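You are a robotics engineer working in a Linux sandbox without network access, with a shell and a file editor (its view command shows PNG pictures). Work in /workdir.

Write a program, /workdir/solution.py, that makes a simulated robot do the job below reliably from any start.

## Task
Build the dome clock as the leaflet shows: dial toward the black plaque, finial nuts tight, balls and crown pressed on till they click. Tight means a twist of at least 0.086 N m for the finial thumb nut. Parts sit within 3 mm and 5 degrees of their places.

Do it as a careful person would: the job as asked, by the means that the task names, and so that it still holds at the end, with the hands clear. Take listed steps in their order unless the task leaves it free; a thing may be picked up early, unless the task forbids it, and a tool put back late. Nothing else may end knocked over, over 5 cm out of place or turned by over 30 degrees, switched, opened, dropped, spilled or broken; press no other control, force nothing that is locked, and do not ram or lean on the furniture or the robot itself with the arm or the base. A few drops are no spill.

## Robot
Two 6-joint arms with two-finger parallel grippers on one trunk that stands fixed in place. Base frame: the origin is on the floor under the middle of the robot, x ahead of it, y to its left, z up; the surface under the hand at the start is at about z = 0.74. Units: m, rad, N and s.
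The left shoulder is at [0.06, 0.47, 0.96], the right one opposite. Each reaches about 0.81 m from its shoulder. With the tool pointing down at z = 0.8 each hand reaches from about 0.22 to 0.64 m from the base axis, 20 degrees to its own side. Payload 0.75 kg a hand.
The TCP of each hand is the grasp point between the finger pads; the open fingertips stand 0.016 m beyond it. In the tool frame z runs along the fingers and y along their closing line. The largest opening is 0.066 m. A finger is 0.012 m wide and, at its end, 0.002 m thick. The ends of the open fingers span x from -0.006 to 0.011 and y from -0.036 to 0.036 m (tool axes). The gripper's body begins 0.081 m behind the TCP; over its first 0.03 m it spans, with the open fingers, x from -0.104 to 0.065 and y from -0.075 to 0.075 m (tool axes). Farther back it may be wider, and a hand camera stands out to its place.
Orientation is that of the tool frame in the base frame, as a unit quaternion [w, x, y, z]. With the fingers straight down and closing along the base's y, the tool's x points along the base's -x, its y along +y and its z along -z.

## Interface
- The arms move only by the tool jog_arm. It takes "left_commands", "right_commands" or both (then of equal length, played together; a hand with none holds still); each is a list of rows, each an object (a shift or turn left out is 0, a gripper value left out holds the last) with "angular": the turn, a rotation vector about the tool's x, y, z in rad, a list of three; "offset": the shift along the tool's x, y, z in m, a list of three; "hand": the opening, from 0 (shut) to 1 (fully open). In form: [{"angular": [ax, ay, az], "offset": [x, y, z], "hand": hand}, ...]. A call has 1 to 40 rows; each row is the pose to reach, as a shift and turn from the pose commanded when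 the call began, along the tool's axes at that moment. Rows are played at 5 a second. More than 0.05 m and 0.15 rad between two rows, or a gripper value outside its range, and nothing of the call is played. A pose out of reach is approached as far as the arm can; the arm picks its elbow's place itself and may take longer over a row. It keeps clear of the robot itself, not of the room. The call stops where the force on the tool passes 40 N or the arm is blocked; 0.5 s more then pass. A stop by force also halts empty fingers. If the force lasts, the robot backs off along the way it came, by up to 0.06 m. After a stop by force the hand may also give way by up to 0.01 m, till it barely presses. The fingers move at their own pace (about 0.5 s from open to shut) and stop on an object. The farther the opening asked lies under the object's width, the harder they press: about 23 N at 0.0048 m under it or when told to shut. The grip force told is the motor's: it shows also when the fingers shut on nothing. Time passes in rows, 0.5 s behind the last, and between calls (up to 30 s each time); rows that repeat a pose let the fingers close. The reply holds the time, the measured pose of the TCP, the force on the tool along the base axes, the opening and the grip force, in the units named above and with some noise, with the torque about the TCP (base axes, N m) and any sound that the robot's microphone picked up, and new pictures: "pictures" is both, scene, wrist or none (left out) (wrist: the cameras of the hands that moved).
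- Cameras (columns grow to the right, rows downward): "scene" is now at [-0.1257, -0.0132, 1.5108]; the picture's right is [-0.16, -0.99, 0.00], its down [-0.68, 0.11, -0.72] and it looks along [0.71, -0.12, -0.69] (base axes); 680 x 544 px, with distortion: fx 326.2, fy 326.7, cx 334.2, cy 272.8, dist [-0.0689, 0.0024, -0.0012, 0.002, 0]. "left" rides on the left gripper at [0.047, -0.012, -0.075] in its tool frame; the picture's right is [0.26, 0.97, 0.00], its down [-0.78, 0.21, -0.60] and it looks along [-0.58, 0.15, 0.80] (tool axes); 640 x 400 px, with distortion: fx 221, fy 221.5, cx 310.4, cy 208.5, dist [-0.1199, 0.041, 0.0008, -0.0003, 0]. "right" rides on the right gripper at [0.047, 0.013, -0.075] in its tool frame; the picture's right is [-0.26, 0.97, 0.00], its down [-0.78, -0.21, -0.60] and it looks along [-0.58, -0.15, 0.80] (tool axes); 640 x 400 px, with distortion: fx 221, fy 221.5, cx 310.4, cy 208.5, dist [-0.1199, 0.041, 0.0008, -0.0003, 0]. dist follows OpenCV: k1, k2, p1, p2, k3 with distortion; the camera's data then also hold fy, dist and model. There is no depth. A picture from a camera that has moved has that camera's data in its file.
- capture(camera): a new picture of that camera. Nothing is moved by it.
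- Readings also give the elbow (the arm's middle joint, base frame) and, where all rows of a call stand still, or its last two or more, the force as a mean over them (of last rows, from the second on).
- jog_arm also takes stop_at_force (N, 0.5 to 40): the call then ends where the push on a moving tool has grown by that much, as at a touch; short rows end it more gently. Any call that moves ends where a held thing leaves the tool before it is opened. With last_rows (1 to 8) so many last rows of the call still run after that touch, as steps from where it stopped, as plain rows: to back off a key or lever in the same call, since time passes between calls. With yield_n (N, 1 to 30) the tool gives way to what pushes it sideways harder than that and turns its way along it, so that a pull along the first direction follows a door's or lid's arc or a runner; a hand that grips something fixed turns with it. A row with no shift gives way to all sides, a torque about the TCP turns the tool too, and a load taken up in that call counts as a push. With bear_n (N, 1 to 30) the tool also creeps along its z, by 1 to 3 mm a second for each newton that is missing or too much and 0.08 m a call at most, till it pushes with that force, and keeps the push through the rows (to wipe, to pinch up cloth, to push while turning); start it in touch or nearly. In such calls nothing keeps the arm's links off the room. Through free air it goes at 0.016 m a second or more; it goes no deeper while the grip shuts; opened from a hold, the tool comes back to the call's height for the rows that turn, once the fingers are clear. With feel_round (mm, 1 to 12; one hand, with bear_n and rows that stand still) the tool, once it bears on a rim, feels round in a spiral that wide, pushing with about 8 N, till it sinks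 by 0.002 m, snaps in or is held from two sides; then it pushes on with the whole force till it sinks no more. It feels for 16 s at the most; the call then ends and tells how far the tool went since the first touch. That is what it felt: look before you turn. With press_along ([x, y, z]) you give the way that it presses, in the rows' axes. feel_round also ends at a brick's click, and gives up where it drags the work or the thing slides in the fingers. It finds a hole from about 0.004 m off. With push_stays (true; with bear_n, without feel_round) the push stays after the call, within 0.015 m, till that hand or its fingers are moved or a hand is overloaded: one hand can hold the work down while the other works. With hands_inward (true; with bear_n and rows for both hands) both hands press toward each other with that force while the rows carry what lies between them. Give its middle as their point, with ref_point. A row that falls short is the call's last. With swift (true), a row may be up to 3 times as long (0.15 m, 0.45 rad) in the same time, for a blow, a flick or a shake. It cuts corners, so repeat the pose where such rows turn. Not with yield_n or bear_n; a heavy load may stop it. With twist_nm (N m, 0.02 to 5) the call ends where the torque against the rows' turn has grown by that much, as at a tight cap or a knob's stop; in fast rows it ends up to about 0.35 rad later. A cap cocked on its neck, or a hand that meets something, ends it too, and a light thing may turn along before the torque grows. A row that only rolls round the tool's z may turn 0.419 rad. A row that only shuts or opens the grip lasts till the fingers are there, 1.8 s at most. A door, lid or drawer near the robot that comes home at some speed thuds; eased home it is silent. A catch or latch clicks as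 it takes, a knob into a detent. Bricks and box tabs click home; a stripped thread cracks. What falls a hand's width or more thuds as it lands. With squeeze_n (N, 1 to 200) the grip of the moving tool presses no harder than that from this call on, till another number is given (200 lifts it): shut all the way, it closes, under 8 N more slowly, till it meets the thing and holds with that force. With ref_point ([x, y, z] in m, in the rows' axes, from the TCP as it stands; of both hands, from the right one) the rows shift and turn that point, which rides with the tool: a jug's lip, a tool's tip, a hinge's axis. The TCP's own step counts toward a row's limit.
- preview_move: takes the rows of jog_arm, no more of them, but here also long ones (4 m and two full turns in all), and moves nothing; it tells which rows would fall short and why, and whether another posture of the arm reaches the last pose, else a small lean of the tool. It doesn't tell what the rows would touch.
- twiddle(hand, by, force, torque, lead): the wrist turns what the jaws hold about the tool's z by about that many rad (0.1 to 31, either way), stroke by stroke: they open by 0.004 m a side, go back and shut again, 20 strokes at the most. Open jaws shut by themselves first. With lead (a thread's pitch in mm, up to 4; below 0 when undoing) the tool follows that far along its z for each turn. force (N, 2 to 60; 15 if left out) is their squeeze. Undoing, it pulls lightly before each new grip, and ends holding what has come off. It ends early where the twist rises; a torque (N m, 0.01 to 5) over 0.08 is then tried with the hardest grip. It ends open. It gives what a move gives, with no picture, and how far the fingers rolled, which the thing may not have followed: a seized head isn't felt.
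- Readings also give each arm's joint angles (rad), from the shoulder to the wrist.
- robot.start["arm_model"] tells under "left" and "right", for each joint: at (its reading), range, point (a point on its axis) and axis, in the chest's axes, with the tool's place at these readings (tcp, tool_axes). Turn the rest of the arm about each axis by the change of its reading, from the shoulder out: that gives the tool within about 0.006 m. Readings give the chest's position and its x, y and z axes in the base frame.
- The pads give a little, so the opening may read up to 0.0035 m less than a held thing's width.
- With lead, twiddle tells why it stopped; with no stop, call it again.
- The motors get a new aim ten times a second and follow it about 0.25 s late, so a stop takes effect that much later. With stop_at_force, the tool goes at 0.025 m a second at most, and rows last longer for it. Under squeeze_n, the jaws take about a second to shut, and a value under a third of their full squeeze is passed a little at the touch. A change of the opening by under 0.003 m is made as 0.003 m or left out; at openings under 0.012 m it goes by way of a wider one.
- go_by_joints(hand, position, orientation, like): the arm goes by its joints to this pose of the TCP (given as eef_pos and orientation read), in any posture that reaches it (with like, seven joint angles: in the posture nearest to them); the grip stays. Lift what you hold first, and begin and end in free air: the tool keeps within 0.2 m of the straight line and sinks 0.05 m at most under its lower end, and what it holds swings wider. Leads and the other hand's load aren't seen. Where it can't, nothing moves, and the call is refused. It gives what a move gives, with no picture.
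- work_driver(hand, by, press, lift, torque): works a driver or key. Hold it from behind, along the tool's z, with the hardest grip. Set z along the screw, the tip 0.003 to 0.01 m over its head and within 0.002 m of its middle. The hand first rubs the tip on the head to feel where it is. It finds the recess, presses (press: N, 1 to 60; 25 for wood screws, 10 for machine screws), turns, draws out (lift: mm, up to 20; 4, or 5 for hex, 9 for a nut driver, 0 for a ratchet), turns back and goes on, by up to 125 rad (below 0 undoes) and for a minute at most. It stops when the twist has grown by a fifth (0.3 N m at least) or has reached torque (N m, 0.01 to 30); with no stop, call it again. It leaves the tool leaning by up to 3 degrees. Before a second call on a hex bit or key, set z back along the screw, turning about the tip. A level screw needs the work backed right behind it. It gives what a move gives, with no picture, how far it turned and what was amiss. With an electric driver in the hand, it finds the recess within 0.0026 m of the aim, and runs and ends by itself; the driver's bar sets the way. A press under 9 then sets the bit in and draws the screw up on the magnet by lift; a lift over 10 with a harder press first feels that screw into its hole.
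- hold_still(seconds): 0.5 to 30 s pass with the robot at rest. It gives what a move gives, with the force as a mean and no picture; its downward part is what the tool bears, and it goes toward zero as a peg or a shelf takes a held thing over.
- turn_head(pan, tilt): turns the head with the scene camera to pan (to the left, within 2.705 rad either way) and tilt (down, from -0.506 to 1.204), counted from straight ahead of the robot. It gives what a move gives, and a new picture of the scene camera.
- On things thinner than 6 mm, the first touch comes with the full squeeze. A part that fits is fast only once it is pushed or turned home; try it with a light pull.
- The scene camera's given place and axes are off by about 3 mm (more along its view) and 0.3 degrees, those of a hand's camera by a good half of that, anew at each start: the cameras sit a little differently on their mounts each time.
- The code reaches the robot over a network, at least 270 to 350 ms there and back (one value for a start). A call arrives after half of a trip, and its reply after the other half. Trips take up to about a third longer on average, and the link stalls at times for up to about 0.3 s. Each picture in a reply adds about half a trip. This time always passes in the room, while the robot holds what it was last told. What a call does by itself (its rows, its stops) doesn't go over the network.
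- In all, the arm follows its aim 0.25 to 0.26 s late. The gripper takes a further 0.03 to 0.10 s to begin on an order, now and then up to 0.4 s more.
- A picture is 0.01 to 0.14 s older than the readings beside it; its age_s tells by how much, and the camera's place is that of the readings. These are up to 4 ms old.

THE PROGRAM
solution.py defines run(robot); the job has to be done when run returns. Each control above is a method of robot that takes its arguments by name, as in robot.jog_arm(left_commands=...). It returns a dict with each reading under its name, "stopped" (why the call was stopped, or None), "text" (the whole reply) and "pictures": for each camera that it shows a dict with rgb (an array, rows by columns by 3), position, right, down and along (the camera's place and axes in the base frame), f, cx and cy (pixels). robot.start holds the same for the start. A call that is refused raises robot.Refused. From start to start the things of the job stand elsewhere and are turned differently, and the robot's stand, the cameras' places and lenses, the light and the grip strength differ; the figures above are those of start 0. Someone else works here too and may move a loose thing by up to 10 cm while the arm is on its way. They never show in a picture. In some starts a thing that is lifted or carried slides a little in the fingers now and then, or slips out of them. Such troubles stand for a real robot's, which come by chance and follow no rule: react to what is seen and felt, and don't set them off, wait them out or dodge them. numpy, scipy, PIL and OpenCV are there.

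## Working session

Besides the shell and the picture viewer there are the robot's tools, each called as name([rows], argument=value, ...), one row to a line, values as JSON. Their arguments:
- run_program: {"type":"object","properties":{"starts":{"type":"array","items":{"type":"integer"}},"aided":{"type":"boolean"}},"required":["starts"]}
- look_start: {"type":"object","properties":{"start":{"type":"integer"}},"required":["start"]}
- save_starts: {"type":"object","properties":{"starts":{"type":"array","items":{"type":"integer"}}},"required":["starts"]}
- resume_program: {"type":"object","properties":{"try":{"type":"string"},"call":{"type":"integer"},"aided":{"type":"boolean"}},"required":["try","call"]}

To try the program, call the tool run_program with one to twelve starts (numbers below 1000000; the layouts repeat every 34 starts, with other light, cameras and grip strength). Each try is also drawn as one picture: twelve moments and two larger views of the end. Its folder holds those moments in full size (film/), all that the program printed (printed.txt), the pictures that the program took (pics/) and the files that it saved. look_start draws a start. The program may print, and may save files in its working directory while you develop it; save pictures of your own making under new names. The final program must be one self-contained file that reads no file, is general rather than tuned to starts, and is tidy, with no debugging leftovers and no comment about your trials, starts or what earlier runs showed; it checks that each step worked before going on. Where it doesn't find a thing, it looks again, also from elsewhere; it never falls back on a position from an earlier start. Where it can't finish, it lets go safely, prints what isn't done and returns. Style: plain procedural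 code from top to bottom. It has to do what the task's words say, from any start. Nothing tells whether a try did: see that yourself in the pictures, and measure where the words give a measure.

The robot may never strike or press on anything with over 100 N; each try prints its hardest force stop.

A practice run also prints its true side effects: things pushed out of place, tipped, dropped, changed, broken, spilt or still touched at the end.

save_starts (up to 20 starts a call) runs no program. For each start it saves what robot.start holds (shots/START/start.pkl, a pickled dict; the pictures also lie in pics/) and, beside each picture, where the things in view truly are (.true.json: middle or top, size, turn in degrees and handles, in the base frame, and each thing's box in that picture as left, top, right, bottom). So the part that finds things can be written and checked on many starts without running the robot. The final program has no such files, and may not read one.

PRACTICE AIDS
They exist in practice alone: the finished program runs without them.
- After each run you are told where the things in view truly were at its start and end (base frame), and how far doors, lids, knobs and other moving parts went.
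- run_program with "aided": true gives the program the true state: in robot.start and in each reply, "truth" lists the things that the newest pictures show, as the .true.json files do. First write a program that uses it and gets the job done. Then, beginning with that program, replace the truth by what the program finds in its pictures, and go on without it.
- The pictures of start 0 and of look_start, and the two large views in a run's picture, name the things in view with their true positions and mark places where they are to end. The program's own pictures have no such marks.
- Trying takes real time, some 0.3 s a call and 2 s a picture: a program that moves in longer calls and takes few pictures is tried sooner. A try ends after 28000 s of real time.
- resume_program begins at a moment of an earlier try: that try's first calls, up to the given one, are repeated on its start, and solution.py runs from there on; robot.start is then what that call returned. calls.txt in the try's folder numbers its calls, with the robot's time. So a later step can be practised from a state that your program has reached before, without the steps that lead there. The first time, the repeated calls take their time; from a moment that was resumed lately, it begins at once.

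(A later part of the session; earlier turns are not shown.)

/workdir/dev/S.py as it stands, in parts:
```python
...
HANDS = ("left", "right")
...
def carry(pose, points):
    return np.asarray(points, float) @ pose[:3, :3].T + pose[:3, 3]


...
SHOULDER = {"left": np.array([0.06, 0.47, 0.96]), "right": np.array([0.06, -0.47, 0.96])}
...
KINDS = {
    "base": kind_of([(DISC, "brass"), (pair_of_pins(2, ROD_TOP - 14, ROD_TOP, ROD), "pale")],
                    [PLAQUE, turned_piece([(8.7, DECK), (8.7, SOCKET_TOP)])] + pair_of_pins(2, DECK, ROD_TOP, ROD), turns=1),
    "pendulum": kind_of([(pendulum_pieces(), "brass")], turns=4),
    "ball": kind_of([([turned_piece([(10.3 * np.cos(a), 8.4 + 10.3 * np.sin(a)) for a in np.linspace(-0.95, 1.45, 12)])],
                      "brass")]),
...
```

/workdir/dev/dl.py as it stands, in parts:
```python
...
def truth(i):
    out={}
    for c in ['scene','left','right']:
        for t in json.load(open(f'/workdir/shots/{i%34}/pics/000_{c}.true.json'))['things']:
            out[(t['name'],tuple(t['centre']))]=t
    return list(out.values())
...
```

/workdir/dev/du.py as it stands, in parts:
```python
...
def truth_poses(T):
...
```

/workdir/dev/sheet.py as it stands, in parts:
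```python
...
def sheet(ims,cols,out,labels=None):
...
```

```bash
cd /workdir; cat src/e_world.py src/f_motion.py
```

```text
# ---------------------------------------------------------------- what is where, and the calibration

THINGS = {}  # by name: kind, pose, stay, and where it is: "loose", "built", or the hand that holds it
STAYS = []  # each time a thing rested somewhere: its pose, the guess before, and its sightings
DOUBT = {"errors": None}
STANDING = np.array([0.05, 0.05, 0.0003, 0.002, 0.002, 1.0])
VIEW_NOISE = np.diag([0.00025] * 3 + [0.001] * 3) ** 2


def put(name, kind, pose, spread=STANDING, where="loose"):
    """Notes that a thing has come to rest at about this pose."""
    stay = {"pose": pose, "guess": pose, "prior": np.diag(1 / np.square(spread)), "sightings": []}
    THINGS[name] = {"name": name, "kind": kind, "stay": stay, "where": where}
    STAYS.append(stay)
    return THINGS[name]


def place_of(thing):
    if thing["where"] in HANDS:
        return tool_now(thing["where"]) @ thing["in_hand"]
    return thing["stay"]["pose"]


def error_slopes(view, point):
    """How a pose at this point, fixed to the view's camera, moves with each of the calibration's unknowns."""
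    camera, eye = view["camera"], camera_pose(view)[:3, 3]

    def turns(axes, origins):
        return np.c_[np.cross(axes, point - origins), axes]

    def shifts(axes):
        return np.c_[axes, np.zeros((3, 3))]

    if camera == "scene":
        rows, first = [shifts(np.eye(3)), turns(np.eye(3), eye)], 2 * len(ARM_SPREAD)
    else:
        tool, origins, axes = links(camera, view["joints"] + ERRORS[camera][:6])
        rows = [turns(axes, origins), shifts(np.eye(3)), turns(np.eye(3)[:2], SHOULDER[camera]),
                shifts(tool[:3, :3].T), turns(tool[:3, :3].T, eye)]
        first = HANDS.index(camera) * len(ARM_SPREAD)
    rows = np.vstack(rows)
    slopes = np.zeros((6, 2 * len(ARM_SPREAD) + 6))
    slopes[:, first:first + len(rows)] = rows.T
    return slopes


def add_sighting(thing, view, found):
    soften = np.linalg.inv(np.eye(6) + found["information"] @ VIEW_NOISE * (9 if view["camera"] == "scene" else 1))
    sighting = {key: view.get(key) for key in ("camera", "joints", "read")}
    sighting.update(relative=inverse(view["pose"]) @ found["pose"], information=soften @ found["information"],
                    pull=soften @ found["pull"])
    thing["stay"]["sightings"].append(sighting)


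def stay_terms(stay):
    """The normal equations of a stay's sightings; the unknowns are a twist of its pose, then the calibration."""
    count = 6 + 2 * len(ARM_SPREAD) + 6
    normal, pull = np.zeros((count, count)), np.zeros(count)
    normal[:6, :6], pull[:6] = stay["prior"], stay["prior"] @ twist_between(stay["pose"], stay["guess"])
    for sighting in stay["sightings"]:
        seen = camera_pose(sighting) @ sighting["relative"]
        off = twist_between(seen, stay["pose"])
        slopes = np.c_[np.eye(6), -error_slopes(sighting, seen[:3, 3])]
        strain = sighting["pull"] - sighting["information"] @ off
        weight = 1.0
        if sighting.get("tried"):
            weight = 1 / (1 + strain @ np.linalg.solve(sighting["information"] + np.diag([1e4] * 3 + [10] * 3), strain) / 30)
        sighting["tried"] = True
        normal += weight * slopes.T @ sighting["information"] @ slopes
        pull += weight * slopes.T @ strain
    return normal, pull


def calibrate(rounds=2):
    """Fits the arms' and cameras' errors and all resting poses to all sightings so far."""
    spread = np.concatenate(list(ERROR_SPREAD.values()))
    current = [thing["stay"] for thing in THINGS.values()]
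    STAYS[:] = [stay for stay in STAYS if len(stay["sightings"]) > 1 or any(stay is other for other in current)]
    for _ in range(rounds):
        errors = np.concatenate(list(ERRORS.values()))
        normal, pull = np.diag(1 / spread ** 2), -errors / spread ** 2
        for stay in STAYS:
            own, own_pull = stay_terms(stay)
            stay["doubt"] = np.linalg.inv(own[:6, :6])
            stay["follows"], stay["step"] = -stay["doubt"] @ own[:6, 6:], stay["doubt"] @ own_pull[:6]
            normal += own[6:, 6:] + own[6:, :6] @ stay["follows"]
            pull += own_pull[6:] - own[6:, :6] @ stay["step"]
        DOUBT["errors"] = np.linalg.inv(normal)
        step = DOUBT["errors"] @ pull
        for name, part in zip(ERRORS, np.split(errors + step, [len(ARM_SPREAD), 2 * len(ARM_SPREAD)])):
            ERRORS[name] = part
        for stay in STAYS:
            stay["pose"] = twisted(stay["pose"], stay["step"] + stay["follows"] @ step)


def doubt_in_view(thing, view):
    """The covariance of the thing's pose as this view's camera would see it."""
    stay = thing["stay"]
    if "doubt" not in stay:
        calibrate(1)
    slopes = stay["follows"] - error_slopes(view, stay["pose"][:3, 3])
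    return stay["doubt"] + slopes @ DOUBT["errors"] @ slopes.T + 4 * VIEW_NOISE


def without_others(view, name=None):
    """The view with all brass things but this one counted as covered."""
    others = np.zeros_like(view["covered"])
    for thing in THINGS.values():
        if thing["name"] != name and thing["kind"] not in ("board", "block"):
            body, pose = KINDS[thing["kind"]]["features"][0][0], place_of(thing)
            if thing["where"] == view["camera"]:
                pose = view["tool"] @ thing["in_hand"]
            middle = carry(inverse(view["pose"]) @ pose, body["middle"])
            if middle[2] > 0.3 * norm(middle):
                paint(view, body, pose, others)
    return dict(view, covered=view["covered"] | cv2.dilate(others, np.ones((5, 5), np.uint8)))


def pixel_doubt(view, point, covariance):
    """How many pixels a point with this covariance may be off."""
    slope = (pixels_of(view, point + 1e-4 * np.eye(3)) - pixels_of(view, point)) / 1e-4
    return float(np.sqrt(np.linalg.eigvalsh(slope.T @ covariance @ slope)[-1]))


def measure(thing, view, within=0.0):
    """Fits a resting thing in the view, first seeking it 'within' so far of its place. None if it doesn't show well."""
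    kind, pose = KINDS[thing["kind"]], thing["stay"]["pose"]
    body, stuff = kind["features"][0]
    middle = carry(inverse(view["pose"]) @ pose, body["middle"])
    if middle[2] < 0.45 * norm(middle):
        return None
    covariance, view = doubt_in_view(thing, view), without_others(view, thing["name"])
    doubt = pixel_doubt(view, pose[:3, 3], covariance[:3, :3])
    if doubt > 1.5 or within:
        covariance = covariance + np.diag([within, within, 0, 0, 0, 0]) ** 2
        score, pose = match(view, body, stuff, pose, max(within, 3 * np.sqrt(np.trace(covariance[:3, :3]))))
        if score < 0.45:
            return None
    size = body["radius"] / norm(middle) * view["focal"][0]
    reaches = [reach for reach in (12, 8, 5, 3) if reach < max(3.5, min(size / 3.5, 3 * doubt + 3 + 1000 * within))]
    found = fit(view, kind["features"], pose, covariance, reaches + [2, 2])
    return found if found["share"] > 0.45 and found["count"] >= 12 else None


def notice(view, names=None):
    """Adds a sighting for each loose thing that shows where it is expected, the large ones first."""
    seen = []
    for thing in sorted(THINGS.values(), key=lambda thing: -KINDS[thing["kind"]]["features"][0][0]["radius"]):
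        if thing["where"] == "loose" and (names is None or thing["name"] in names):
            found = measure(thing, view)
            if found:
                add_sighting(thing, view, found)
                seen.append(thing["name"])
                if len(seen) == 1 and norm(twist_between(thing["stay"]["pose"], found["pose"])[:3]) > 0.002:
                    calibrate()
                    locate(view)
    calibrate()
    locate(view)
    return seen


# ---------------------------------------------------------------- moving the soft arms

NOW = {"robot": None, "reply": None, "heard": ""}
WIDEST = 0.066
TOUCH = 4.0
STIFFNESS = np.array([100.0, 300.0, 280.0, 100.0, 90.0, 10.0])
# For each arm: the commanded pose, what is added to the joints' lead, where each joint stands in its
# friction band (-1 to 1), and the point of the tool that is to be placed exactly.
ARMS = {hand: {"aim": None, "trim": np.zeros(6), "way": np.zeros(6), "point": np.zeros(3)} for hand in HANDS}


def order(control, **arguments):
    reply = NOW["reply"] = getattr(NOW["robot"], control)(**arguments)
    NOW["heard"] += str(reply.get("heard") or "")
    return reply


def tool_now(hand):
    return true_pose(hand, read_joints(NOW["reply"], hand), read_pose(NOW["reply"], hand))


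def joints_now(hand):
    q = read_joints(NOW["reply"], hand)
    fine = true_joints(hand, tool_now(hand), q)
    return q if fine is None or np.abs(fine - q).max() > 0.02 else fine


def width_now(hand):
    return NOW["reply"][hand + "_gripper_width"]


def held_by(hand):
    return next((thing for thing in THINGS.values() if thing["where"] == hand), None)


def bands(hand, q):
    """The joints sag and stick: the middle and half width of the lead that the command has over them."""
    tool, origins, _ = links(hand, q)
    elbow, out = [norm((point - SHOULDER[hand])[:2]) for point in (origins[2], carry(tool, [0, 0, -0.1]))]
    middle = np.array([0, 0.0035 - 0.05 * out, 0.03 * (elbow - out), 0, 0, 0]) + ARMS[hand]["trim"]
    return middle, np.array([0.005, 0.002 + 0.5 * np.clip(-middle[1], 0, 0.05), 0.0065, 0.0015, 0.0015, 0.004])


def command_for(hand, q):
    middle, half = bands(hand, q)
    return q + middle + half * ARMS[hand]["way"]


def play(hand, aims, opening=None, **options):
    """Sends poses to command as rows, with more between them where they lie far apart."""
    arm, rows = ARMS[hand], []
    for aim in aims:
        last = rows[-1] if rows else arm["aim"]
        twist = twist_between(last, aim)
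        count = int(max(norm(twist[:3]) / 0.045, norm(twist[3:]) / 0.14)) + 1
        rows += [between(last, aim, k / count) for k in range(1, count + 1)]
    while rows:
        steps = [inverse(arm["aim"]) @ row for row in rows[:40]]
        count = next((k for k, step in enumerate(steps) if norm(vector_of(step[:3, :3])) > 2.5), len(steps))
        commands = [{"offset": step[:3, 3].tolist(), "angular": vector_of(step[:3, :3]).tolist()} for step in steps[:count]]
        if opening is not None:
            commands[0]["hand"] = float(np.clip(opening / WIDEST, 0, 1))
        more = options if count == len(rows) else dict(options, pictures="none")
        reply = order("jog_arm", **{hand + "_commands": commands, "pictures": "none", **more})
        arm["aim"], rows = rows[count - 1], rows[count:]
        if reply["stopped"] or "commanded pose is now" in reply["text"]:
            arm.update(aim=read_pose(reply, hand), trim=np.zeros(6))
            return False
    return True


def set_opening(hand, opening, **options):
    play(hand, [ARMS[hand]["aim"]] * 2, opening, **options)


def picture(hand):
    play(hand, [ARMS[hand]["aim"]], pictures="wrist")
    return view_of(NOW["reply"], hand)


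def miss(hand, goal):
    """How far the tool's chosen point is from where the goal has it."""
    return carry(goal, ARMS[hand]["point"]) - carry(tool_now(hand), ARMS[hand]["point"])


def steadied(hand, goal):
    """The tool's pose and joints now, with a slight wobble of the wrist from the goal's orientation left out."""
    pose, q = tool_now(hand), joints_now(hand)
    if norm(twist_between(pose, goal)[3:]) < 0.012:
        calm = shifted(goal, -miss(hand, goal))
        calm_q = true_joints(hand, calm, q)
        if calm_q is not None:
            return calm, calm_q
    return pose, q


def slide(hand, goal, pace=0.02, learn=True, **options):
    """One straight move to the goal; what it falls short by is added to later moves."""
    arm, aims = ARMS[hand], []
    start, first = steadied(hand, goal)
    twist, q = twist_between(start, goal), first
    count = int(max(norm(twist[:3]) / pace, norm(twist[3:]) / (4 * pace))) + 1
    for k in range(1, count + 1):
        before, q = q, true_joints(hand, between(start, goal, k / count), q)
        if q is None:
            raise RuntimeError("a straight move leaves the reach of the %s arm" % hand)
        rate = (q - before) * count
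        arm["way"] = arm["way"] + (np.sign(rate) - arm["way"]) * np.interp(np.abs(rate), [0.0005, 0.0015, 0.008], [0, 0.7, 1])
        command = command_for(hand, q)
        aims.append(tool_at(hand, command))
    done = play(hand, aims + aims[-1:], **options)
    if done and learn:
        q = steadied(hand, goal)[1]
        middle, half = bands(hand, q)
        moved = (q - first) * np.sign(rate) > 0.0025
        arm["way"] = np.where(moved, np.sign(rate), np.clip((command - q - middle) / half, -1, 1))
        arm["trim"] = np.clip(arm["trim"] + 0.8 * np.clip(command - command_for(hand, q), -0.02, 0.02), -0.08, 0.08)
    return done


def settle(hand, goal, tolerance=0.001, tries=5, **options):
    """Straight moves till the tool is at the goal; its height may be off by twice the tolerance."""
    for _ in range(tries):
        if not slide(hand, goal, **options):
            return False
        if norm(miss(hand, goal) * [1, 1, 0.5]) < tolerance:
            break
    return True


def push_now(hand):
    return NOW["reply"][hand + "_wrist_force"][2]


def nudge(hand, shift):
    """Lets the wrist, which sticks least, shift the tool's chosen point in all later moves."""
    tool, origins, axes = links(hand, joints_now(hand))
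    lever = carry(tool, ARMS[hand]["point"]) - origins[3]
    slopes = np.r_[np.cross(axes[3:], lever).T[:2], [0.1 * axes[3:] @ UP]]
    ARMS[hand]["trim"][3:] += np.linalg.solve(slopes.T @ slopes + 0.02 ** 2 * np.eye(3), slopes.T @ np.r_[shift[:2], 0])


def sink(hand, goal, steer=0.6):
    """A step down on which no big joint turns back; while nothing is touched, the wrist takes up sideways errors."""
    q = true_joints(hand, goal, joints_now(hand))
    if q is None:
        raise RuntimeError("the %s arm can't go down there" % hand)
    ARMS[hand]["way"][1] = 1.0
    aim = tool_at(hand, command_for(hand, q))
    count = int(norm(aim[:3, 3] - ARMS[hand]["aim"][:3, 3]) / 0.006) + 1
    done = play(hand, [between(ARMS[hand]["aim"], aim, k / count) for k in range(1, count + 1)] + [aim])
    if done and push_now(hand) < TOUCH:
        nudge(hand, steer * np.clip(miss(hand, goal), -0.003, 0.003))
    return done and push_now(hand) < TOUCH


def press(hand, goal, force, **options):
    """Holds the tool's chosen point over the goal's, at the height it has, and pushes straight down with the force."""
    arm = ARMS[hand]
    q = true_joints(hand, shifted(goal, -miss(hand, goal)[2] * UP), joints_now(hand))
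    if q is None:
        raise RuntimeError("the %s arm can't press there" % hand)
    tool, origins, axes = links(hand, q)
    arm["way"] = np.array([0, 1.0, 0, 0, 0, 0])
    torque = np.cross(axes, carry(tool, arm["point"]) - origins) @ (-force * UP)
    return play(hand, [tool_at(hand, command_for(hand, q) + torque / STIFFNESS)] * 3, **options)


def swing(hand, q):
    """Goes by the joints to these angles."""
    arm = ARMS[hand]
    arm.update(trim=np.zeros(6), way=np.sign(q - joints_now(hand)))
    aim = tool_at(hand, command_for(hand, q))
    x, y, z, w = Rotation.from_matrix(aim[:3, :3]).as_quat().tolist()
    reply = order("go_by_joints", hand=hand, position=aim[:3, 3].tolist(), orientation=[w, x, y, z],
                  like=np.insert(q, 2, 0.0).tolist())
    arm["aim"] = read_pose(reply, hand) if reply["stopped"] else aim
    return not reply["stopped"]
```

```bash
cd /workdir; cat src/g_planning.py src/h_grips.py
```

```text
# ---------------------------------------------------------------- clearance, postures and ways

ROOM = {"leaflet": np.zeros((0, 3)), "free": None}
PARKED = np.array([0.1, -0.75, 2.0, 0.0, 1.75, 0.0])
FLIP = pose_of(rot=np.diag([-1.0, 1.0, -1.0]))


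def own_body_points():
    a, z = np.meshgrid(np.arange(0, 6.28, 0.15), np.arange(0.83, 1.03, 0.02))
    radius = np.where(z < 0.92, 0.115, 0.075)
    column = np.c_[(radius * np.cos(a)).ravel(), (radius * np.sin(a)).ravel(), z.ravel()]
    x, y = np.meshgrid(np.arange(0.02, 0.161, 0.02), np.arange(-0.7, 0.7, 0.02))
    plate = np.c_[x.ravel(), y.ravel(), np.full(x.size, 0.845)]
    return np.vstack([plate, plate[x.ravel() > 0.15] - 0.03 * UP, plate[x.ravel() > 0.15] - 0.06 * UP]
                     + [column + SHOULDER[hand] * [1, 1, 0] for hand in HANDS])


OWN_BODY = own_body_points()


def obstacles(but=(), extra=()):
    """Points on everything that stands about, but for the named things."""
    clouds = [carry(place_of(thing), KINDS[thing["kind"]]["skin"]) for thing in THINGS.values()
              if thing["name"] not in but and thing["where"] not in HANDS]
    return np.vstack(clouds + [ROOM["leaflet"], OWN_BODY] + list(extra))


def block_distance(block, points, limit):
    low, high = block["corners"].min(0) - limit, block["corners"].max(0) + limit
    points = points[((points > low) & (points < high)).all(1)]
    if len(points) == 0:
        return limit
    return min(limit, float((points @ block["planes"][:, :3].T + block["planes"][:, 3]).max(1).min()))


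def clearance(hand, q, opening, cloud, load=None, limit=0.02):
    """The least room (m) that fingers, hand, forearm and a load (kind, pose in the hand) have at these joint angles.

    The table counts as an obstacle for all but the fingertips and the load, which only must not enter it.
    """
    tool = true_tool(hand, q)
    middle = carry(tool, [0, 0, -0.06])
    near = cloud[np.abs(cloud - middle).max(1) < (0.36 if load else 0.2)]
    local = carry(inverse(tool), near)
    rooms = [limit]
    for block in PALM:
        rooms += [block_distance(block, local, limit + 0.002) - 0.002, carry(tool, block["corners"])[:, 2].min() - TABLE - 0.001]
    for side in (-1, 1):
        shift = np.array([0, side * opening / 2, 0])
        for block in FINGER_BLOCKS[side]:
            low = carry(tool, block["corners"] + shift)[:, 2].min() - TABLE
            rooms += [block_distance(block, local - shift, limit), limit if low > 0.0008 else low - 0.0008]
    if load:
        hull = KINDS[load[0]]["hull"]
        low = carry(tool @ load[1], hull["corners"])[:, 2].min() - TABLE
        rooms += [block_distance(hull, carry(inverse(load[1]), local), limit), low + 0.005]
    _, origins, _ = links(hand, q)
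    elbow, wrist = origins[2], origins[3]
    tall = cloud[cloud[:, 2] > min(elbow[2], wrist[2]) - 0.08]
    if len(tall):
        share = np.clip((tall - elbow) @ (wrist - elbow) / FOREARM ** 2, 0, 1)
        rooms.append(np.linalg.norm(tall - elbow - share[:, None] * (wrist - elbow), axis=1).min() - 0.05)
    return min(rooms)


def strain(q):
    """How awkward a posture is: near a stop, stretched out, or with a straight wrist (1 is a lot)."""
    if q is None or (q < JOINT_LOW + 0.1).any() or (q > JOINT_HIGH - 0.1).any() or q[2] < 0.5 or abs(q[3]) > 2.0:
        return np.inf
    return (max(0.0, 0.95 - q[2]) / 0.45) ** 2 + (max(0.0, 0.45 - abs(q[4])) / 0.25) ** 2 + 0.15 * q[3] ** 2 + 0.01 * q[5] ** 2


def joints_along(hand, poses, near=None):
    """Joint angles for the poses in turn, in one posture, or None where that can't be."""
    path = []
    for pose in poses:
        q = true_joints(hand, pose, path[-1] if path else near)
        if strain(q) == np.inf or (path and np.abs(q - path[-1]).max() > 0.9):
            return None
        path.append(q)
    return path


def way_room(hand, stops, opening, cloud, load, enough):
    """The least room along a way by the joints; close to its ends less is asked for."""
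    least = np.inf
    ends = [true_tool(hand, stops[k])[:3, 3] for k in (0, -1)]
    for a, b in zip(stops, stops[1:]):
        count = int(np.abs((b - a) * [1, 1, 1, 0.4, 0.5, 0.3]).max() / 0.035) + 2
        for q in np.linspace(a, b, count)[1:]:
            away = min(norm(true_tool(hand, q)[:3, 3] - end) for end in ends)
            wanted = min(0.03, 0.002 + 0.3 * away)
            least = min(least, clearance(hand, q, opening, cloud, load, 0.031) - wanted)
            if least < enough:
                return least
    return least


def travel(hand, goal):
    """Takes the arm to these joint angles by a way that keeps clear of things, leaning it back where need be."""
    other = HANDS[1 - HANDS.index(hand)]
    if np.abs(joints_now(other) - PARKED).max() > 0.15 and goal is not PARKED:
        travel(other, PARKED)
    here, thing = joints_now(hand), held_by(hand)
    if np.abs(goal - here).max() < 0.02:
        return
    load, cloud = thing and (thing["kind"], thing["in_hand"]), obstacles()
    back = np.array([0, -1.0, 0, 0, 0, 0])
    ways = [[here, goal]]
    for lean in (0.15, 0.3, 0.5, 0.8):
        for tuck in (0, -0.6, 0.6):
            up = lean * (back + [0, 0, tuck, 0, -min(tuck, 0), 0])
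            ways += [[here, (here + goal) / 2 + up, goal], [here, here + up, goal + up, goal]]
    best = (-np.inf, None)
    for stops in ways:
        stops = [np.clip(q, JOINT_LOW + [0.05, 0.05, 0.4, 0.05, 0.05, 0.05], JOINT_HIGH - 0.05) for q in stops]
        room = way_room(hand, stops, width_now(hand), cloud, load, best[0])
        best = max(best, (room, stops), key=lambda way: way[0])
        if room >= 0:
            break
    if best[0] < -0.015:
        raise RuntimeError("the %s arm has no clear way" % hand)
    for q in best[1][1:]:
        if not swing(hand, q):
            raise RuntimeError("the %s arm was stopped on its way" % hand)


# ---------------------------------------------------------------- choosing a grip

SPOKES = 24
# Where a thing is taken: the height of the pads on it, how far beyond the TCP that lies, its width there (mm),
# how far the tool may lean (degrees), and on which of the SPOKES headings in the thing's own frame.
GRIPS = {
    "base": (35, 10, 17.4, 30, range(SPOKES)),
    "pendulum": (55, 6, 10.7, 45, range(SPOKES)),
    "ball": (8.8, 9.5, 19.6, 45, range(SPOKES)),
    "pillar": (60, 6, 15.5, 45, range(SPOKES)),
    "platform": (1.5, 9, 27.4, 30, (0, 12)),
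    "nut": (9, 9.5, 15.5, 45, range(SPOKES)),
    "movement": (44, 6, 47.5, 45, (6, 18)),
    "crown": (20, 9.5, 16.3, 45, range(SPOKES)),
    "dome": (214, 7, 23.5, 60, range(SPOKES)),
}
PAD_X = 3.5 * MM


def heading_of(pose):
    """Where a thing's axis points if it lies or leans, else where its own x points."""
    return float(np.arctan2(pose[1, 2], pose[0, 2])) if tilt_of(pose) > 0.2 else yaw_of(pose)


def tool_rot(heading, lean):
    """With a lean above 0 the tool points along the heading, the camera beneath it."""
    return rot_z(heading) @ rot_y(-lean) @ FLIP[:3, :3]


def grips_on(kind, pose):
    """The poses of the tool that could take the thing where it is; the fingers close level, across its axis."""
    height, depth, _, steepest, spokes = GRIPS[kind]
    tools = []
    for lean in np.arange(-steepest, steepest + 1, 15) * DEG:
        for spoke in (0, SPOKES // 2) if tilt_of(pose) > 0.2 else spokes:
            rot = tool_rot(heading_of(pose) + spoke * 2 * np.pi / SPOKES, lean)
            pad = [PAD_X, 0, (depth + 3 * abs(np.sin(lean))) * MM]
            tools.append(pose_of(carry(pose, height * MM * UP) - rot @ pad, rot))
    return tools


def all_round(pose, count=SPOKES):
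    """The pose turned about the vertical through its origin, in so many steps."""
    return [twisted(pose, np.r_[0, 0, 0, 0, 0, k * 2 * np.pi / count]) for k in range(count)]


def open_width(kind):
    return min(WIDEST, (GRIPS[kind][2] + 14) * MM)


def station(hand, tool, rise):
    """A place of the tool that is reached from so far straight above, with the cost of its postures."""
    path = joints_along(hand, [shifted(tool, share * rise * UP) for share in (0, 0.15, 0.4, 0.7, 1)])
    cost = np.inf
    if path:
        cost = 0.5 * strain(path[0]) + 0.3 * strain(path[-1]) + 25 * bands(hand, path[0])[1][1] + 0.5 * tilt_of(tool @ FLIP) ** 2
    return {"hand": hand, "tool": tool, "rise": rise, "path": path, "cost": cost, "crowding": None}


def crowding(place, opening, cloud, own=None):
    """What it costs that things stand near the hand on its way down to a station."""
    if place["crowding"] is None:
        room = 1.0
        for q in place["path"]:
            room = min(room, clearance(place["hand"], q, opening, cloud, limit=0.012))
            if room < 0.001 or (own is not None and clearance(place["hand"], q, opening, own, limit=0.002) < 0.001):
                room = 0.0
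                break
        place["room"] = room
        place["crowding"] = np.inf if room < 0.001 else 3 * (1 - room / 0.012) ** 3
    return place["crowding"]


def plan_carry(thing, goals, lift, drop, hands=HANDS, steepest=None):
    """The best way to take a thing and set it at one of the goals with one hand, or None.

    It is lifted by 'lift' and let down from 'drop' above the goal, the tool leaning by 'steepest' at most.
    """
    kind, here = thing["kind"], place_of(thing)
    lowest = -np.cos(((GRIPS[kind][3] if steepest is None else steepest) + 4) * DEG)
    options, goals = [], np.array(goals)
    for hand in hands:
        sets = {}
        for tool in grips_on(kind, here):
            grip = inverse(here) @ tool
            ends = [end for end in goals @ grip if end[2, 2] < lowest]
            take = station(hand, tool, lift) if ends else {"cost": np.inf}
            for end in ends if take["cost"] < np.inf else ():
                key = np.floor(end[:3] * [100, 100, 100, 2000] + 0.37).tobytes()
                if key not in sets:
                    sets[key] = station(hand, end, drop)
                options.append((take["cost"] + 1.5 * sets[key]["cost"], take, sets[key], grip))
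    cloud, own, best = obstacles([thing["name"]]), carry(here, KINDS[kind]["skin"]), {"cost": np.inf}
    for cost, take, put_down, grip in sorted(options, key=lambda option: option[0]):
        if cost >= best["cost"]:
            break
        cost += crowding(take, open_width(kind), cloud, own)
        if cost < best["cost"]:
            cost += crowding(put_down, open_width(kind) - 0.005, cloud)
        if cost < best["cost"]:
            best = {"cost": cost, "hand": take["hand"], "take": take, "set": put_down, "grip": grip,
                    "goal": put_down["tool"] @ inverse(grip)}
    return best if best["cost"] < np.inf else None
```

```bash
cd /workdir; cat dev/H.py dev/X.py dev/du.py dev/lg.py dev/v.py dev/build.py; cat solution.py; ls runs tmp | head -120
```

```text
"""dev harness: logs every call, keeps replies (pictures included) for later."""
import sys, time, traceback
sys.path.insert(0,'/workdir/dev')
from du import *
import S
L={'f':None,'n':0,'replies':[],'tag':'','t0':0}
def say(*a,show=False):
    print(*a,file=L['f'],flush=True)
    if show: print(*a)
def tag(t): L['tag']=t; say('##',t)
def brief(r,h):
    p=S.tool_now(h)
    return f"{h[0].upper()} {np.round(p[:3,3]*1000,1)} F{r[h+'_wrist_force']} T{r[h+'_wrist_torque']} w{r[h+'_gripper_width']*1000:.1f} g{r[h+'_gripper_force']}"
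def begin(robot,n=0):
    L.update(f=open('log.txt','w'),n=n,replies=[],t0=time.time())
    S.NOW.update(robot=robot,reply=robot.start)
    for h in HANDS: S.ARMS[h]['aim']=read_pose(robot.start,h)
    L['replies'].append(dict(robot.start,tag='start',n=n))
    inner=S.order
    def order(control,**a):
        try: r=inner(control,**a)
        except robot.Refused as e:
            say('REFUSED',control,e); raise
        L['n']+=1
        h=a.get('hand') or ('left' if 'left_commands' in a else 'right' if 'right_commands' in a else None)
        extra=[l for l in r['text'].split('\n') if l and not l.startswith(('left_','right_','chest','head','time')) and 'joints allow' not in l]
        opts={k:v for k,v in a.items() if not k.endswith('commands') and k not in('hand','position','orientation','like') and v!='none'}
        say(f"{L['n']:4d} {r.get('time',0):6.1f} {control[:6]}{len(a.get(str(h)+'_commands',[]))}",brief(r,h) if h and h+'_eef_pos' in r else '',opts or '',r['stopped'] or '',extra or '')
        k=dict(r,tag=L['tag'],n=L['n'],errors={c:e.copy() for c,e in S.ERRORS.items()},args=a)
        if r.get('pictures'):
            k['things']={t['name']:(t['kind'],t['where'],S.place_of(t)) for t in S.THINGS.values()}
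            k['pictures']={c:dict(p,rgb=cv2.imencode('.jpg',p['rgb'][...,::-1],[cv2.IMWRITE_JPEG_QUALITY,97,cv2.IMWRITE_JPEG_SAMPLING_FACTOR,cv2.IMWRITE_JPEG_SAMPLING_FACTOR_444])[1]) for c,p in r['pictures'].items()}
        L['replies'].append(k)
        if r.get('truth'): L['truth']=r['truth']
        return r
    S.order=order
    return order
def end():
    pickle.dump(L['replies'],open('log.pkl','wb')); say('real time %.0f'%(time.time()-L['t0']))
STATE=('THINGS','STAYS','DOUBT','ERRORS','ARMS','ROOM','COLOUR_GAIN')
def checkpoint(name):
    pickle.dump((L['n'],{k:getattr(S,k) for k in STATE}),open(f'ck_{name}.pkl','wb')); say('CHECKPOINT',name,L['n'])
def restore(path):
    n,d=pickle.load(open(path,'rb')); L['n']=n
    for k,v in d.items():
        o=getattr(S,k)
        if isinstance(o,list): o[:]=v
        else: o.clear(); o.update(v)
def guarded(f):
    def run(robot):
        begin(robot)
        try: f(robot)
        except Exception: say(traceback.format_exc()[-900:],show=True)
        finally: end()
    return run
def replies(run):
    R=pickle.load(open(glob.glob(f'/workdir/runs/{run}*/log.pkl')[0],'rb'))
    return {r['n']:r for r in R}
def view_at(R,n,cam=None,errors=True):
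    r=R[n]; cam=cam or list(r['pictures'])[0]; p=r['pictures'][cam]
    if p['rgb'].ndim<3: p['rgb']=cv2.imdecode(p['rgb'],1)[...,::-1]
    if errors and 'errors' in r:
        for c,e in r['errors'].items(): S.ERRORS[c]=e.copy()
    v=view_of(r,cam); v['n']=n; v['tag']=r['tag']; v['things']=r.get('things'); return v
def ori(az,lean=0): return rot_z(az*DEG)@rot_y(-lean*DEG)@FLIP[:3,:3]
def azim(h,p): return np.degrees(np.arctan2(p[1]-SHOULDER[h][1],p[0]-SHOULDER[h][0]))
def tool_for(point,R,depth=8): return pose_of(np.array(point)-R@[.0035,0,depth*MM],R)

def true(*names):
    for t in L.get('truth',[]):
        if NAMES.get(t['name']) in names: say('   TRUE',t['name'],t['centre'],'yaw',t['yaw'],'tilt',t['tilt'],t['foot_top_z'],{k:v for k,v in t.items() if k not in('name','centre','yaw','tilt','foot_top_z','box','size')})
"""experiment helpers"""
from H import *
def look(h,names=None):
    v=picture(h); s=notice(v,names); say('saw',s); return v
def take(t,plan,squeeze=None):
    h=plan['hand']; tag('take '+t['name']); ARMS[h]['point']=np.array([.0035,0,.008])
    say('plan',h,'cost %.2f'%plan['cost'],'lean %.0f'%(tilt_of(plan['grip']@FLIP)/DEG),'room',plan['take']['room'],plan['set']['room'])
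    off=plan['take']['tool'][:3,:3]; P0=place_of(t)
    G=lambda: shifted(plan['take']['tool'],place_of(t)[:3,3]-P0[:3,3]) if not KINDS[t['kind']]['turns'] and tilt_of(P0)<.2 else place_of(t)@plan['grip']
    set_opening(h,open_width(t['kind'])); travel(h,plan['take']['path'][-1]); look(h)
    slide(h,shifted(G(),.03*UP)); look(h)
    slide(h,shifted(G(),.012*UP)); sink(h,shifted(G(),.004*UP)); sink(h,G()); say('miss',miss(h,G())*1e3)
    tool=tool_now(h)
    set_opening(h,0,**({'squeeze_n':squeeze} if squeeze else {}))
    ih=inverse(tool_now(h))@place_of(t); c=carry(ih,[0,0,GRIPS[t['kind']][0]*MM]); say('grip point',c*1e3)
    t.update(where=h,in_hand=shifted(ih,[0,-c[1],0])); picture(h)
    slide(h,shifted(tool,.02*UP),pace=.01); slide(h,shifted(tool,plan['take']['rise']*UP))
    ih,f=in_hand_fit(t,picture(h),(.001,.0007,.001,.01,.02,.01) if t['kind']!='ball' else (.001,.0007,.0007,.002,.002,.002)); say('in hand',twist_between(t['in_hand'],ih)*1e3,'share %.2f'%f['share'])
    if f['share']>.5: t['in_hand']=ih
    if width_now(h)<.002: raise RuntimeError('lost')
def tool_goal(t,goal): return goal@inverse(t['in_hand'])
def after_bear(h):
    ARMS[h]['aim']=tool_at(h,command_for(h,joints_now(h))+[0,.008,0,0,0,0])
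def bear(h,n,rows=10,**o):
    R=tool_now(h)[:3,:3]
    r=S.order('jog_arm',**{h+'_commands':[{'offset':[0,0,0]}]*rows},bear_n=n,press_along=(R.T@-UP).tolist(),pictures='none',**o)
    return r
def where(t,goal): return np.round((place_of(t)[:3,3]-goal[:3,3])*1e3,1)
def side_view(h,point,az,dist=.16,lean=62):
    """other hand looks at point"""
    best=None
    for a in range(0,360,10):
        for l in (-45,-60,-75,45):
            R=ori(a,l); T=pose_of(np.array(point)-R@[-.035,0,dist-.075],R); q=true_joints(h,T)
            c=strain(q)
            if c<3 and clearance(h,q,.066,obstacles(),limit=.03)>.02:
                c+=.3*(l>0)+abs(wrap((a+180*(l<0)-az)*DEG))
                if best is None or c<best[0]: best=(c,q)
def carry_to(t,plan,parent,heights,looks=(0,)):
    h=plan['hand']; tag('carry '+t['name']); rel=inverse(place_of(parent))@plan['goal']
    g=lambda dz,off=(0,0): tool_goal(t,shifted(place_of(parent)@rel,np.array([off[0],off[1],dz])))
    ARMS[h]['point']=t['in_hand'][:3,3]
    travel(h,true_joints(h,g(heights[0]),plan['set']['path'][-1]))
    for i,dz in enumerate(heights):
        if i: slide(h,g(dz))
        if i in looks: look(h)
    return g,(lambda: say('   at',where(t,place_of(parent)@rel),'tilt %.1f'%(tilt_of(place_of(t))/DEG),'heard',S.NOW['heard'])),rel
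def leave(t,pose,rise=.06):
    h=t['where']; set_opening(h,open_width(t['kind'])-.005); put(t['name'],t['kind'],pose,np.array([.001,.001,.001,.002,.002,.01]),'built')
    T=tool_now(h); slide(h,shifted(T,.012*UP),pace=.006); slide(h,shifted(T,.03*UP)); picture(h); slide(h,shifted(T,rise*UP)); picture(h)
def in_hand_fit(t,v,spread=(.002,.0007,.002,.002,.002,.002)):
    R=np.kron(np.eye(2),v['tool'][:3,:3]); f=fit(v,KINDS[t['kind']]['features'],v['tool']@t['in_hand'],R@np.diag(np.square(spread))@R.T,(6,4,3,2,2))
    ih=inverse(v['tool'])@f['pose']; return ih,f
def descend(h,g,at,zs,lag=.003):
    for dz in zs:
        ok=sink(h,g(dz)); at()
        if not ok: return False
    return True

def to_table(t,plan):
    b=THINGS['base']; h=plan['hand']; take(t,plan); g,at,rel=carry_to(t,plan,b,[.07,.03,.012],(0,)); descend(h,g,at,(.005,.002,0,-.001)); picture(h)
    leave(t,place_of(b)@rel,.07); true(t['kind']); P=place_of(THINGS[t['name']])
    t=put(t['name'],t['kind'],P,np.array([.003,.003,.0002,.002,.002,.1])); look(h); say('landed',twist_between(P,place_of(t))*1e3); return t
def lying(kind,xy): 
    r={'nut':.008,'crown':.0084}[kind]; return pose_of([xy[0],xy[1],TABLE+r],rot_y(np.pi/2))
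import sys; sys.path.insert(0,'/workdir/dev')
import build
if open('/workdir/dev/S.py').read()!=build.source(): open('/workdir/dev/S.py','w').write(build.source())
import S, pickle, json, glob, numpy as np, cv2
from S import *
from sheet import *
from dl import truth
np.set_printoptions(suppress=True,linewidth=200,precision=2)
def load(run,tags=None):
    V=[]
    for i,r in enumerate(pickle.load(open(f'/workdir/runs/{run}/log.pkl','rb'))):
        for c in r.get('pictures',{}):
            if (tags is None or r['tag'] in tags) and c+'_eef_pos' in r:
                v=view_of(r,c); v['i']=i; v['tag']=r['tag']; v['truth']=r.get('truth'); V.append(v)
    return V
def overlay(view,items,box=None,zoom=3,edges=False,size=None,gain=1):
    """items: (body,pose,stuff)"""
    H,W=view['covered'].shape
    if box is None:
        P=np.vstack([pixels_of(view,carry(p,np.vstack(b['corners']))) for b,p,*_ in items]); lo=P.min(0);hi=P.max(0); c=(lo+hi)/2; r=min((hi-lo).max()/2+8,200)
        box=(int(c[0]-r),int(c[1]-r),int(c[0]-r)+int(2*r),int(c[1]-r)+int(2*r))
    if size: zoom=size/(box[2]-box[0])
    im=Image.fromarray(np.clip(view['rgb']*gain,0,255).astype(np.uint8)).crop(box); im=im.resize((round(im.size[0]*zoom),round(im.size[1]*zoom)),Image.BICUBIC); d=ImageDraw.Draw(im)
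    for b,p,*st in items:
        eye=carry(inverse(p),view['pose'][:3,3]); X,_,_=outline(b,eye,4/zoom/view['focal'][0],0.3/221)
        for u in (pixels_of(view,carry(p,X))-box[:2]+.5)*zoom-.5: d.point(tuple(np.round(u)),fill=(255,0,255)); d.point(tuple(np.round(u)+[1,0]),fill=(255,0,255))
        if edges and st:
            for u in (edge_terms(view,b,p,st[0],3)[3]-box[:2]+.5)*zoom-.5: d.point(tuple(np.round(u)),fill=(0,255,255))
    return im
def cal12():
    for h,e in (('left',[7.9,-1.0,3.3,-25.5,-19.0,24.9, -2.9,-1.7,.5, 5.3,-1.1, -1.6,-.4,.6,-1.3,-2.9,1.0]),('right',[1.5,-14.9,1.5,-1.1,-32.7,61.2, -6.4,-.2,-.6, -3.7,10.4, -.6,-.2,-1.2,.5,-3.3,.4])): ERRORS[h][:]=np.array(e)/1000
def rectified(view,centre,half,size=400,up=None,gain=1):
    """A virtual pinhole view looking straight at 'centre', +-half m across, vertical up."""
    eye=view['pose'][:3,3]; z=unit(np.array(centre)-eye); up=UP if up is None else np.array(up,float)
    x=unit(np.cross(z,up)); y=np.cross(z,x)
    g=(np.arange(size)+.5)/size*2-1
    P=np.array(centre)+half*(g[None,:,None]*x+g[:,None,None]*y)
    px=pixels_of(view,P).astype(np.float32)
    im=cv2.remap(view['rgb'],px[...,0],px[...,1],cv2.INTER_CUBIC)
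    def proj(X):
        d=np.asarray(X)-eye; d=d/(d@z)[...,None]*norm(np.array(centre)-eye)
        return np.stack([d@x,d@y],-1)/half*size/2+size/2-.5
    return Image.fromarray(np.clip(im*gain,0,255).astype(np.uint8)),proj
def show(view,centre,half,items=(),size=400,up=None,gain=1,step=3):
    im,proj=rectified(view,centre,half,size,up,gain); d=ImageDraw.Draw(im)
    for b,p,*st in items:
        eye=carry(inverse(p),view['pose'][:3,3]); dist=norm(np.array(centre)-view['pose'][:3,3])
        X,_,_=outline(b,eye,step*2*half/size/dist,0.2/221)
        for u in proj(carry(p,X)): d.point(tuple(np.round(u)),fill=(255,0,255))
    return im
NAMES={'clock base':'base','pendulum':'pendulum','clock pillar':'pillar','clock platform':'platform','clock movement':'movement','glass dome':'dome','pendulum ball':'ball','finial thumb nut':'nut','clock crown':'crown','clock parts board':'board','crown block':'block'}
def truth_poses(T):
    out=[]
    for t in T:
        k=NAMES.get(t['name'])
        if not k: continue
        x,y,z=t['centre']; R=rot_z(t['yaw']*DEG); foot=t['foot_top_z'][0]
        if k in('nut','crown') and t['tilt']>45:
            R=R@rot_z(np.pi*(k=='crown'))@rot_y(np.pi/2); p=np.array([x,y,foot+{'nut':.008,'crown':.0084}[k]])-R[:,2]*{'nut':.014,'crown':.017}[k]
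        else: p=np.array([x,y,.7595 if k=='platform' and abs(foot-.76)<.002 else foot])+R@[0,{'base':.001,'movement':.002}.get(k,0),0]
        out.append((k,pose_of(p,R)))
    return out
def seed(T,noise=0,spread=None,rng=np.random.default_rng(0)):
    THINGS.clear(); STAYS.clear(); n={}
    for k,p in truth_poses(T):
        n[k]=n.get(k,-1)+1; name=k+(str(n[k]) if k in('ball','nut','pillar') else '')
        put(name,k,twisted(p,np.r_[rng.normal(size=2)*noise,0,0,0,rng.normal()*noise*5]),np.array([.01,.01,.0003,.002,.002,.1]) if spread is None else spread)
def compare(T):
    P=truth_poses(T); out=[]
    for t in THINGS.values():
        c=[p for k,p in P if k==t['kind']]
        if not c: continue
        p=place_of(t); mid=KINDS[t['kind']]['features'][0][0]['middle']*(t['kind'] in('nut','crown','ball')); q=min(c,key=lambda q:gap(p,q)); n=KINDS[t['kind']]['turns']
        ang=wrap(yaw_of(p)-yaw_of(q),2*np.pi/n)/DEG if n else np.arccos(np.clip(p[:3,2]@q[:3,2],-1,1))/DEG
        out.append((t['name'],(carry(p,mid)-carry(q,mid))*1e3,ang,len(t['stay']['sightings'])))
    return out
def pcompare(T): print('; '.join(f"{n} {d[0]:.1f},{d[1]:.1f},{d[2]:.1f} {a:.1f}° n{k}" for n,d,a,k in compare(T)))
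"""lg.py run [from] [to]: compact log"""
import sys,re,glob
a=int(sys.argv[2]) if len(sys.argv)>2 else 0; b=int(sys.argv[3]) if len(sys.argv)>3 else 99999; n=0; out=[]
for l in open(glob.glob(f'/workdir/runs/{sys.argv[1]}*/log.txt')[0]):
    m=re.match(r' *(\d+) +[\d.]+ (\w+) ',l)
    if m: n=int(m.group(1))
    if not a<=n<=b: continue
    l=re.sub(r", 'press_along': \[[^]]*\]","",l.rstrip()); l=re.sub(r' T\[[^]]*\]','',l) if 'T' not in sys.argv[4:] else l; l=l.replace("{'pictures': 'wrist'}",'pic').replace('jog_ar','j'); l=re.sub(r' +',' ',l)
    if l.startswith(' at') and out: out[-1]+=' |'+l.replace('heard','')
    else: out.append(l)
print('\n'.join(x[:260] for x in out))
"""v.py run n1,n2,... [half mm] [thing|tcp] [size]: rectified crops with the believed outlines"""
import sys; sys.path.insert(0,'/workdir/dev')
from H import *
R=replies(sys.argv[1]); ns=[int(x) for x in sys.argv[2].split(',')]; half=float(sys.argv[3])/1000 if len(sys.argv)>3 else 0; what=sys.argv[4] if len(sys.argv)>4 else 'tcp'; size=int(sys.argv[5]) if len(sys.argv)>5 else 400
ims=[]; ns=[next(m for m in sorted(R) if m>=n and R[m].get('pictures')) for n in ns]
for n in ns:
    v=view_at(R,n); items=[(b,p) for k,w,p in v['things'].values() for b,st in KINDS[k]['features'] if carry(inverse(v['pose'])@p,b['middle'])[2]>0.02]
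    if not half:
        ims.append(overlay(v,items,box=(0,0)+v['rgb'].shape[1::-1],zoom=1)); continue
    c=carry(v['tool'],[.003,0,float(what[3:] or 12)/1000]) if what.startswith('tcp') else carry(v['things'][what][2],KINDS[v['things'][what][0]]['solid']['middle'])
    up=None if abs(unit(c-v['pose'][:3,3])[2])<.8 else -v['tool'][:3,0]
    ims.append(show(v,c,half,items,size,up=up,gain=1.3,step=6))
sheet(ims,min(len(ims),(1280//ims[0].size[0])),'/workdir/tmp/v.png',ns)
import glob,sys
def source(): return ''.join(open(f).read() for f in sorted(glob.glob('/workdir/src/*.py')))
if __name__=='__main__':
    open('/workdir/dev/S.py','w').write(source())
import sys; sys.path.insert(0,'/workdir/dev')
from X import *
@guarded
def run(robot):
    restore('/workdir/runs/016_start46/ck_pend.pkl'); b=THINGS['base']
    for k,off in enumerate((0,.0015)):
        t=THINGS['pillar%d'%k]; plan=plan_carry(t,place_of(b)@pose_of([(2*k-1)*.049,0,.027]),.09,.12,['left']); h=plan['hand']
        take(t,plan); g,at,rel=carry_to(t,plan,b,[.125,.10],(0,1))
        for dz in (.094,.090): slide(h,g(dz,(off,0))); at()
        picture(h)
        if not descend(h,lambda dz:g(dz,(off,0)),at,(.087,.084,.081,.078)):
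            slide(h,g(.092)); slide(h,g(.089)); descend(h,g,at,(.087,.084,.081,.078))
        descend(h,g,at,(.07,.05,.03,.012,.004,0,-.003)); picture(h); leave(t,place_of(b)@rel,.08); true('pillar')
    t=THINGS['platform']; plan=plan_carry(t,place_of(b)@pose_of([0,0,.097]),.09,.06,['left']); h=plan['hand']
    take(t,plan); g,at,rel=carry_to(t,plan,b,[.07,.04,.026],(0,1))
    for dz in (.022,.019): slide(h,g(dz)); at()
    picture(h); descend(h,g,at,(.016,.013,.010,.005,.001,-.002)); picture(h); leave(t,place_of(b)@rel,.08); true('platform'); checkpoint('platform')
    t=THINGS['nut0']; plan=plan_carry(t,pose_of([.30,-.08,TABLE]),.07,.07); h=plan['hand']
    take(t,plan); g,at,rel=carry_to(t,plan,b,[.07,.03,.012],(0,)); descend(h,g,at,(.005,.002,0,-.001)); picture(h)
    leave(t,place_of(b)@rel,.08); true('nut'); t=put('nut0','nut',place_of(THINGS['nut0']),np.array([.003,.003,.0002,.002,.002,.01])); look(h); checkpoint('nutup')
runs:
003_start12
004_start12
005_start12
005_start46
006_start12
007_start1
008_start12
009_start12
010_start12
010_start20
010_start3
011_start3
012_start12
013_start12
014_start12
015_start12
016_start46
017_start46
018_start46

tmp:
a.png
b.png
band.py
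band2.py
c1.py
err.py
f1.py
f2.py
f3.py
fit.pkl
fit2.pkl
fit3a.pkl
fit3b.pkl
fit3c.pkl
fit3d.pkl
fit3g.pkl
fit3s.pkl
mk12.py
mk46.py
o1
o2
oa
ob
oc
od
p1.py
p2.py
p3.py
p4.py
sheet0.png
sheet1.png
sheet2.png
stiff.py
stiff2.py
truth.py
v.png
v1.py
```

View /workdir/start0/pics/000_scene.png

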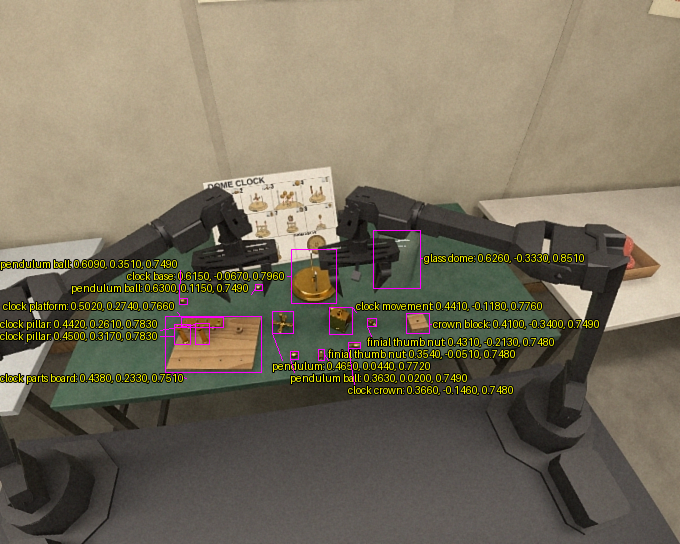

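```bash
cd /workdir; cat > tmp/plan.py <<'E'
import sys; sys.path.insert(0,'/workdir/dev')
from du import *
from PIL import Image, ImageDraw
def draw(poses,title='',sc=420,extra=()):
    W,H=int(1.1*sc),int(.62*sc); im=Image.new('RGB',(W,H),(40,80,60)); d=ImageDraw.Draw(im)
    f=lambda p:(W/2-p[1]*sc,H-(p[0]-.15)*sc)
    for h in HANDS:
        for r,c in((.58,(90,130,110)),):
            s=f(SHOULDER[h]); d.ellipse([s[0]-r*sc,s[1]-r*sc,s[0]+r*sc,s[1]+r*sc],outline=c)
    col={'board':(150,110,70),'block':(170,130,90),'base':(200,170,40),'dome':(120,170,200),'ball':(255,80,80),'nut':(80,255,80),'crown':(255,80,255),'movement':(255,255,255),'pendulum':(0,255,255)}
    for k,p in sorted(poses,key=lambda kp:kp[0]!='board'):
        for c in KINDS[k]['solid']['corners']:
            P=np.array([f(x) for x in carry(p,c)],np.float32); h=cv2.convexHull(P)[:,0]; d.polygon([tuple(x) for x in h],fill=col.get(k,(230,200,90)))
        if k=='base':
            for s in(-1,1): u=f(carry(p,[s*.049,0,0])); d.ellipse([u[0]-2,u[1]-2,u[0]+2,u[1]+2],fill=(0,0,0))
            d.line([f(p[:3,3]),f(carry(p,[0,-.077,0]))],fill=(0,0,0))
    for P in extra:
        for x in P: d.point(f(x),fill=(255,255,255))
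    d.text((2,2),title); return im
if __name__=='__main__':
    for part in (0,1):
        ims=[draw(truth_poses(truth(i)),str(i)) for i in range(17*part,17*part+17)]
        sheet(ims,3,f'/workdir/tmp/sheet{part}.png')
E
python tmp/plan.py; cat dev/sheet.py dev/dl.py
```

```text
import sys,pickle,numpy as np
from PIL import Image,ImageDraw
def sheet(ims,cols,out,labels=None):
    w=max(i.size[0] for i in ims);h=max(i.size[1] for i in ims)
    W=Image.new('RGB',(w*cols,h*((len(ims)+cols-1)//cols)))
    for j,im in enumerate(ims):
        im=im.copy()
        if labels: ImageDraw.Draw(im).text((3,3),str(labels[j]),fill=(255,255,0))
        W.paste(im,((j%cols)*w,(j//cols)*h))
    W.save(out)
import numpy as np, pickle, json
from scipy.spatial.transform import Rotation as Rot
def q2R(q): return Rot.from_quat([q[1],q[2],q[3],q[0]]).as_matrix()
def R2q(R):
    x,y,z,w=Rot.from_matrix(R).as_quat(); return [float(w),float(x),float(y),float(z)]
DOWN=np.diag([-1.,1,-1])
SH={'left':np.array([0.06,0.47,0.96]),'right':np.array([0.06,-0.47,0.96])}
def ori(yaw=0,pitch=0,roll=0):
    return Rot.from_euler('z',yaw,degrees=True).as_matrix()@Rot.from_euler('y',-pitch,degrees=True).as_matrix()@DOWN@Rot.from_euler('z',roll,degrees=True).as_matrix()
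def az(h,p): return np.degrees(np.arctan2(p[1]-SH[h][1],p[0]-SH[h][0]))
class Dev:
    def __init__(s,robot):
        s.r=robot; st=robot.start; s.last=st; s.log=[]; s.f=open('log.txt','w')
        s.cmd={h:(np.array(st[h+'_eef_pos']),q2R(st[h+'_orientation'])) for h in ('left','right')}
    def rec(s,r,tag):
        s.last=r
        d={k:v for k,v in r.items()}; d['tag']=tag; d['cmd']=dict(s.cmd)
        s.log.append(d)
    def out(s,*a): print(*a,file=s.f,flush=True)
    def save(s): pickle.dump(s.log,open('log.pkl','wb'))
    def show(s,h,r,tag=''):
        p,R=s.cmd[h]; e=np.array(r[h+'_eef_pos'])-p; a=Rot.from_matrix(q2R(r[h+'_orientation'])@R.T).as_rotvec(degrees=True)
        extra=[l for l in r['text'].split('\n') if not l.startswith(('left_','right_','chest','head','time')) and 'joints allow' not in l]
        s.out(f"{r['time']:6.1f} {tag} {h} at {np.round(r[h+'_eef_pos'],4)} err {np.round(e*1000,1)} {np.round(a,1)} F {r[h+'_wrist_force']} T {r[h+'_wrist_torque']} w {r[h+'_gripper_width']} g {r[h+'_gripper_force']}",r['stopped'],extra)
    def move(s,h,p,R,pics='none',tag='',hand=None,step=0.035,hold=0,**kw):
        p0,R0=s.cmd[h]; p=np.array(p,float)
        d=R0.T@(p-p0); rv=Rot.from_matrix(R0.T@R).as_rotvec()
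        n=int(max(np.linalg.norm(d)/step,np.linalg.norm(rv)/0.14))+1
        rows=[{'offset':(d*k/n).tolist(),'angular':(rv*k/n).tolist()} for k in list(range(1,n+1))+[n]*hold]
        if hand is not None:
            for r in rows: r['hand']=hand
        r=s.r.jog_arm(**{h+'_commands':rows},pictures=pics,**kw)
        s.cmd[h]=(p,R); s.rec(r,tag); s.show(h,r,tag)
        return r
    def goj(s,h,p,R,tag=''):
        r=s.r.go_by_joints(hand=h,position=list(map(float,p)),orientation=R2q(R))
        s.cmd[h]=(np.array(p,float),R); s.rec(r,tag); s.show(h,r,tag)
        return r
def truth(i):
    out={}
    for c in ['scene','left','right']:
        for t in json.load(open(f'/workdir/shots/{i%34}/pics/000_{c}.true.json'))['things']:
            out[(t['name'],tuple(t['centre']))]=t
    return list(out.values())
def find(T,name): return [t for t in T if t['name']==name]
```

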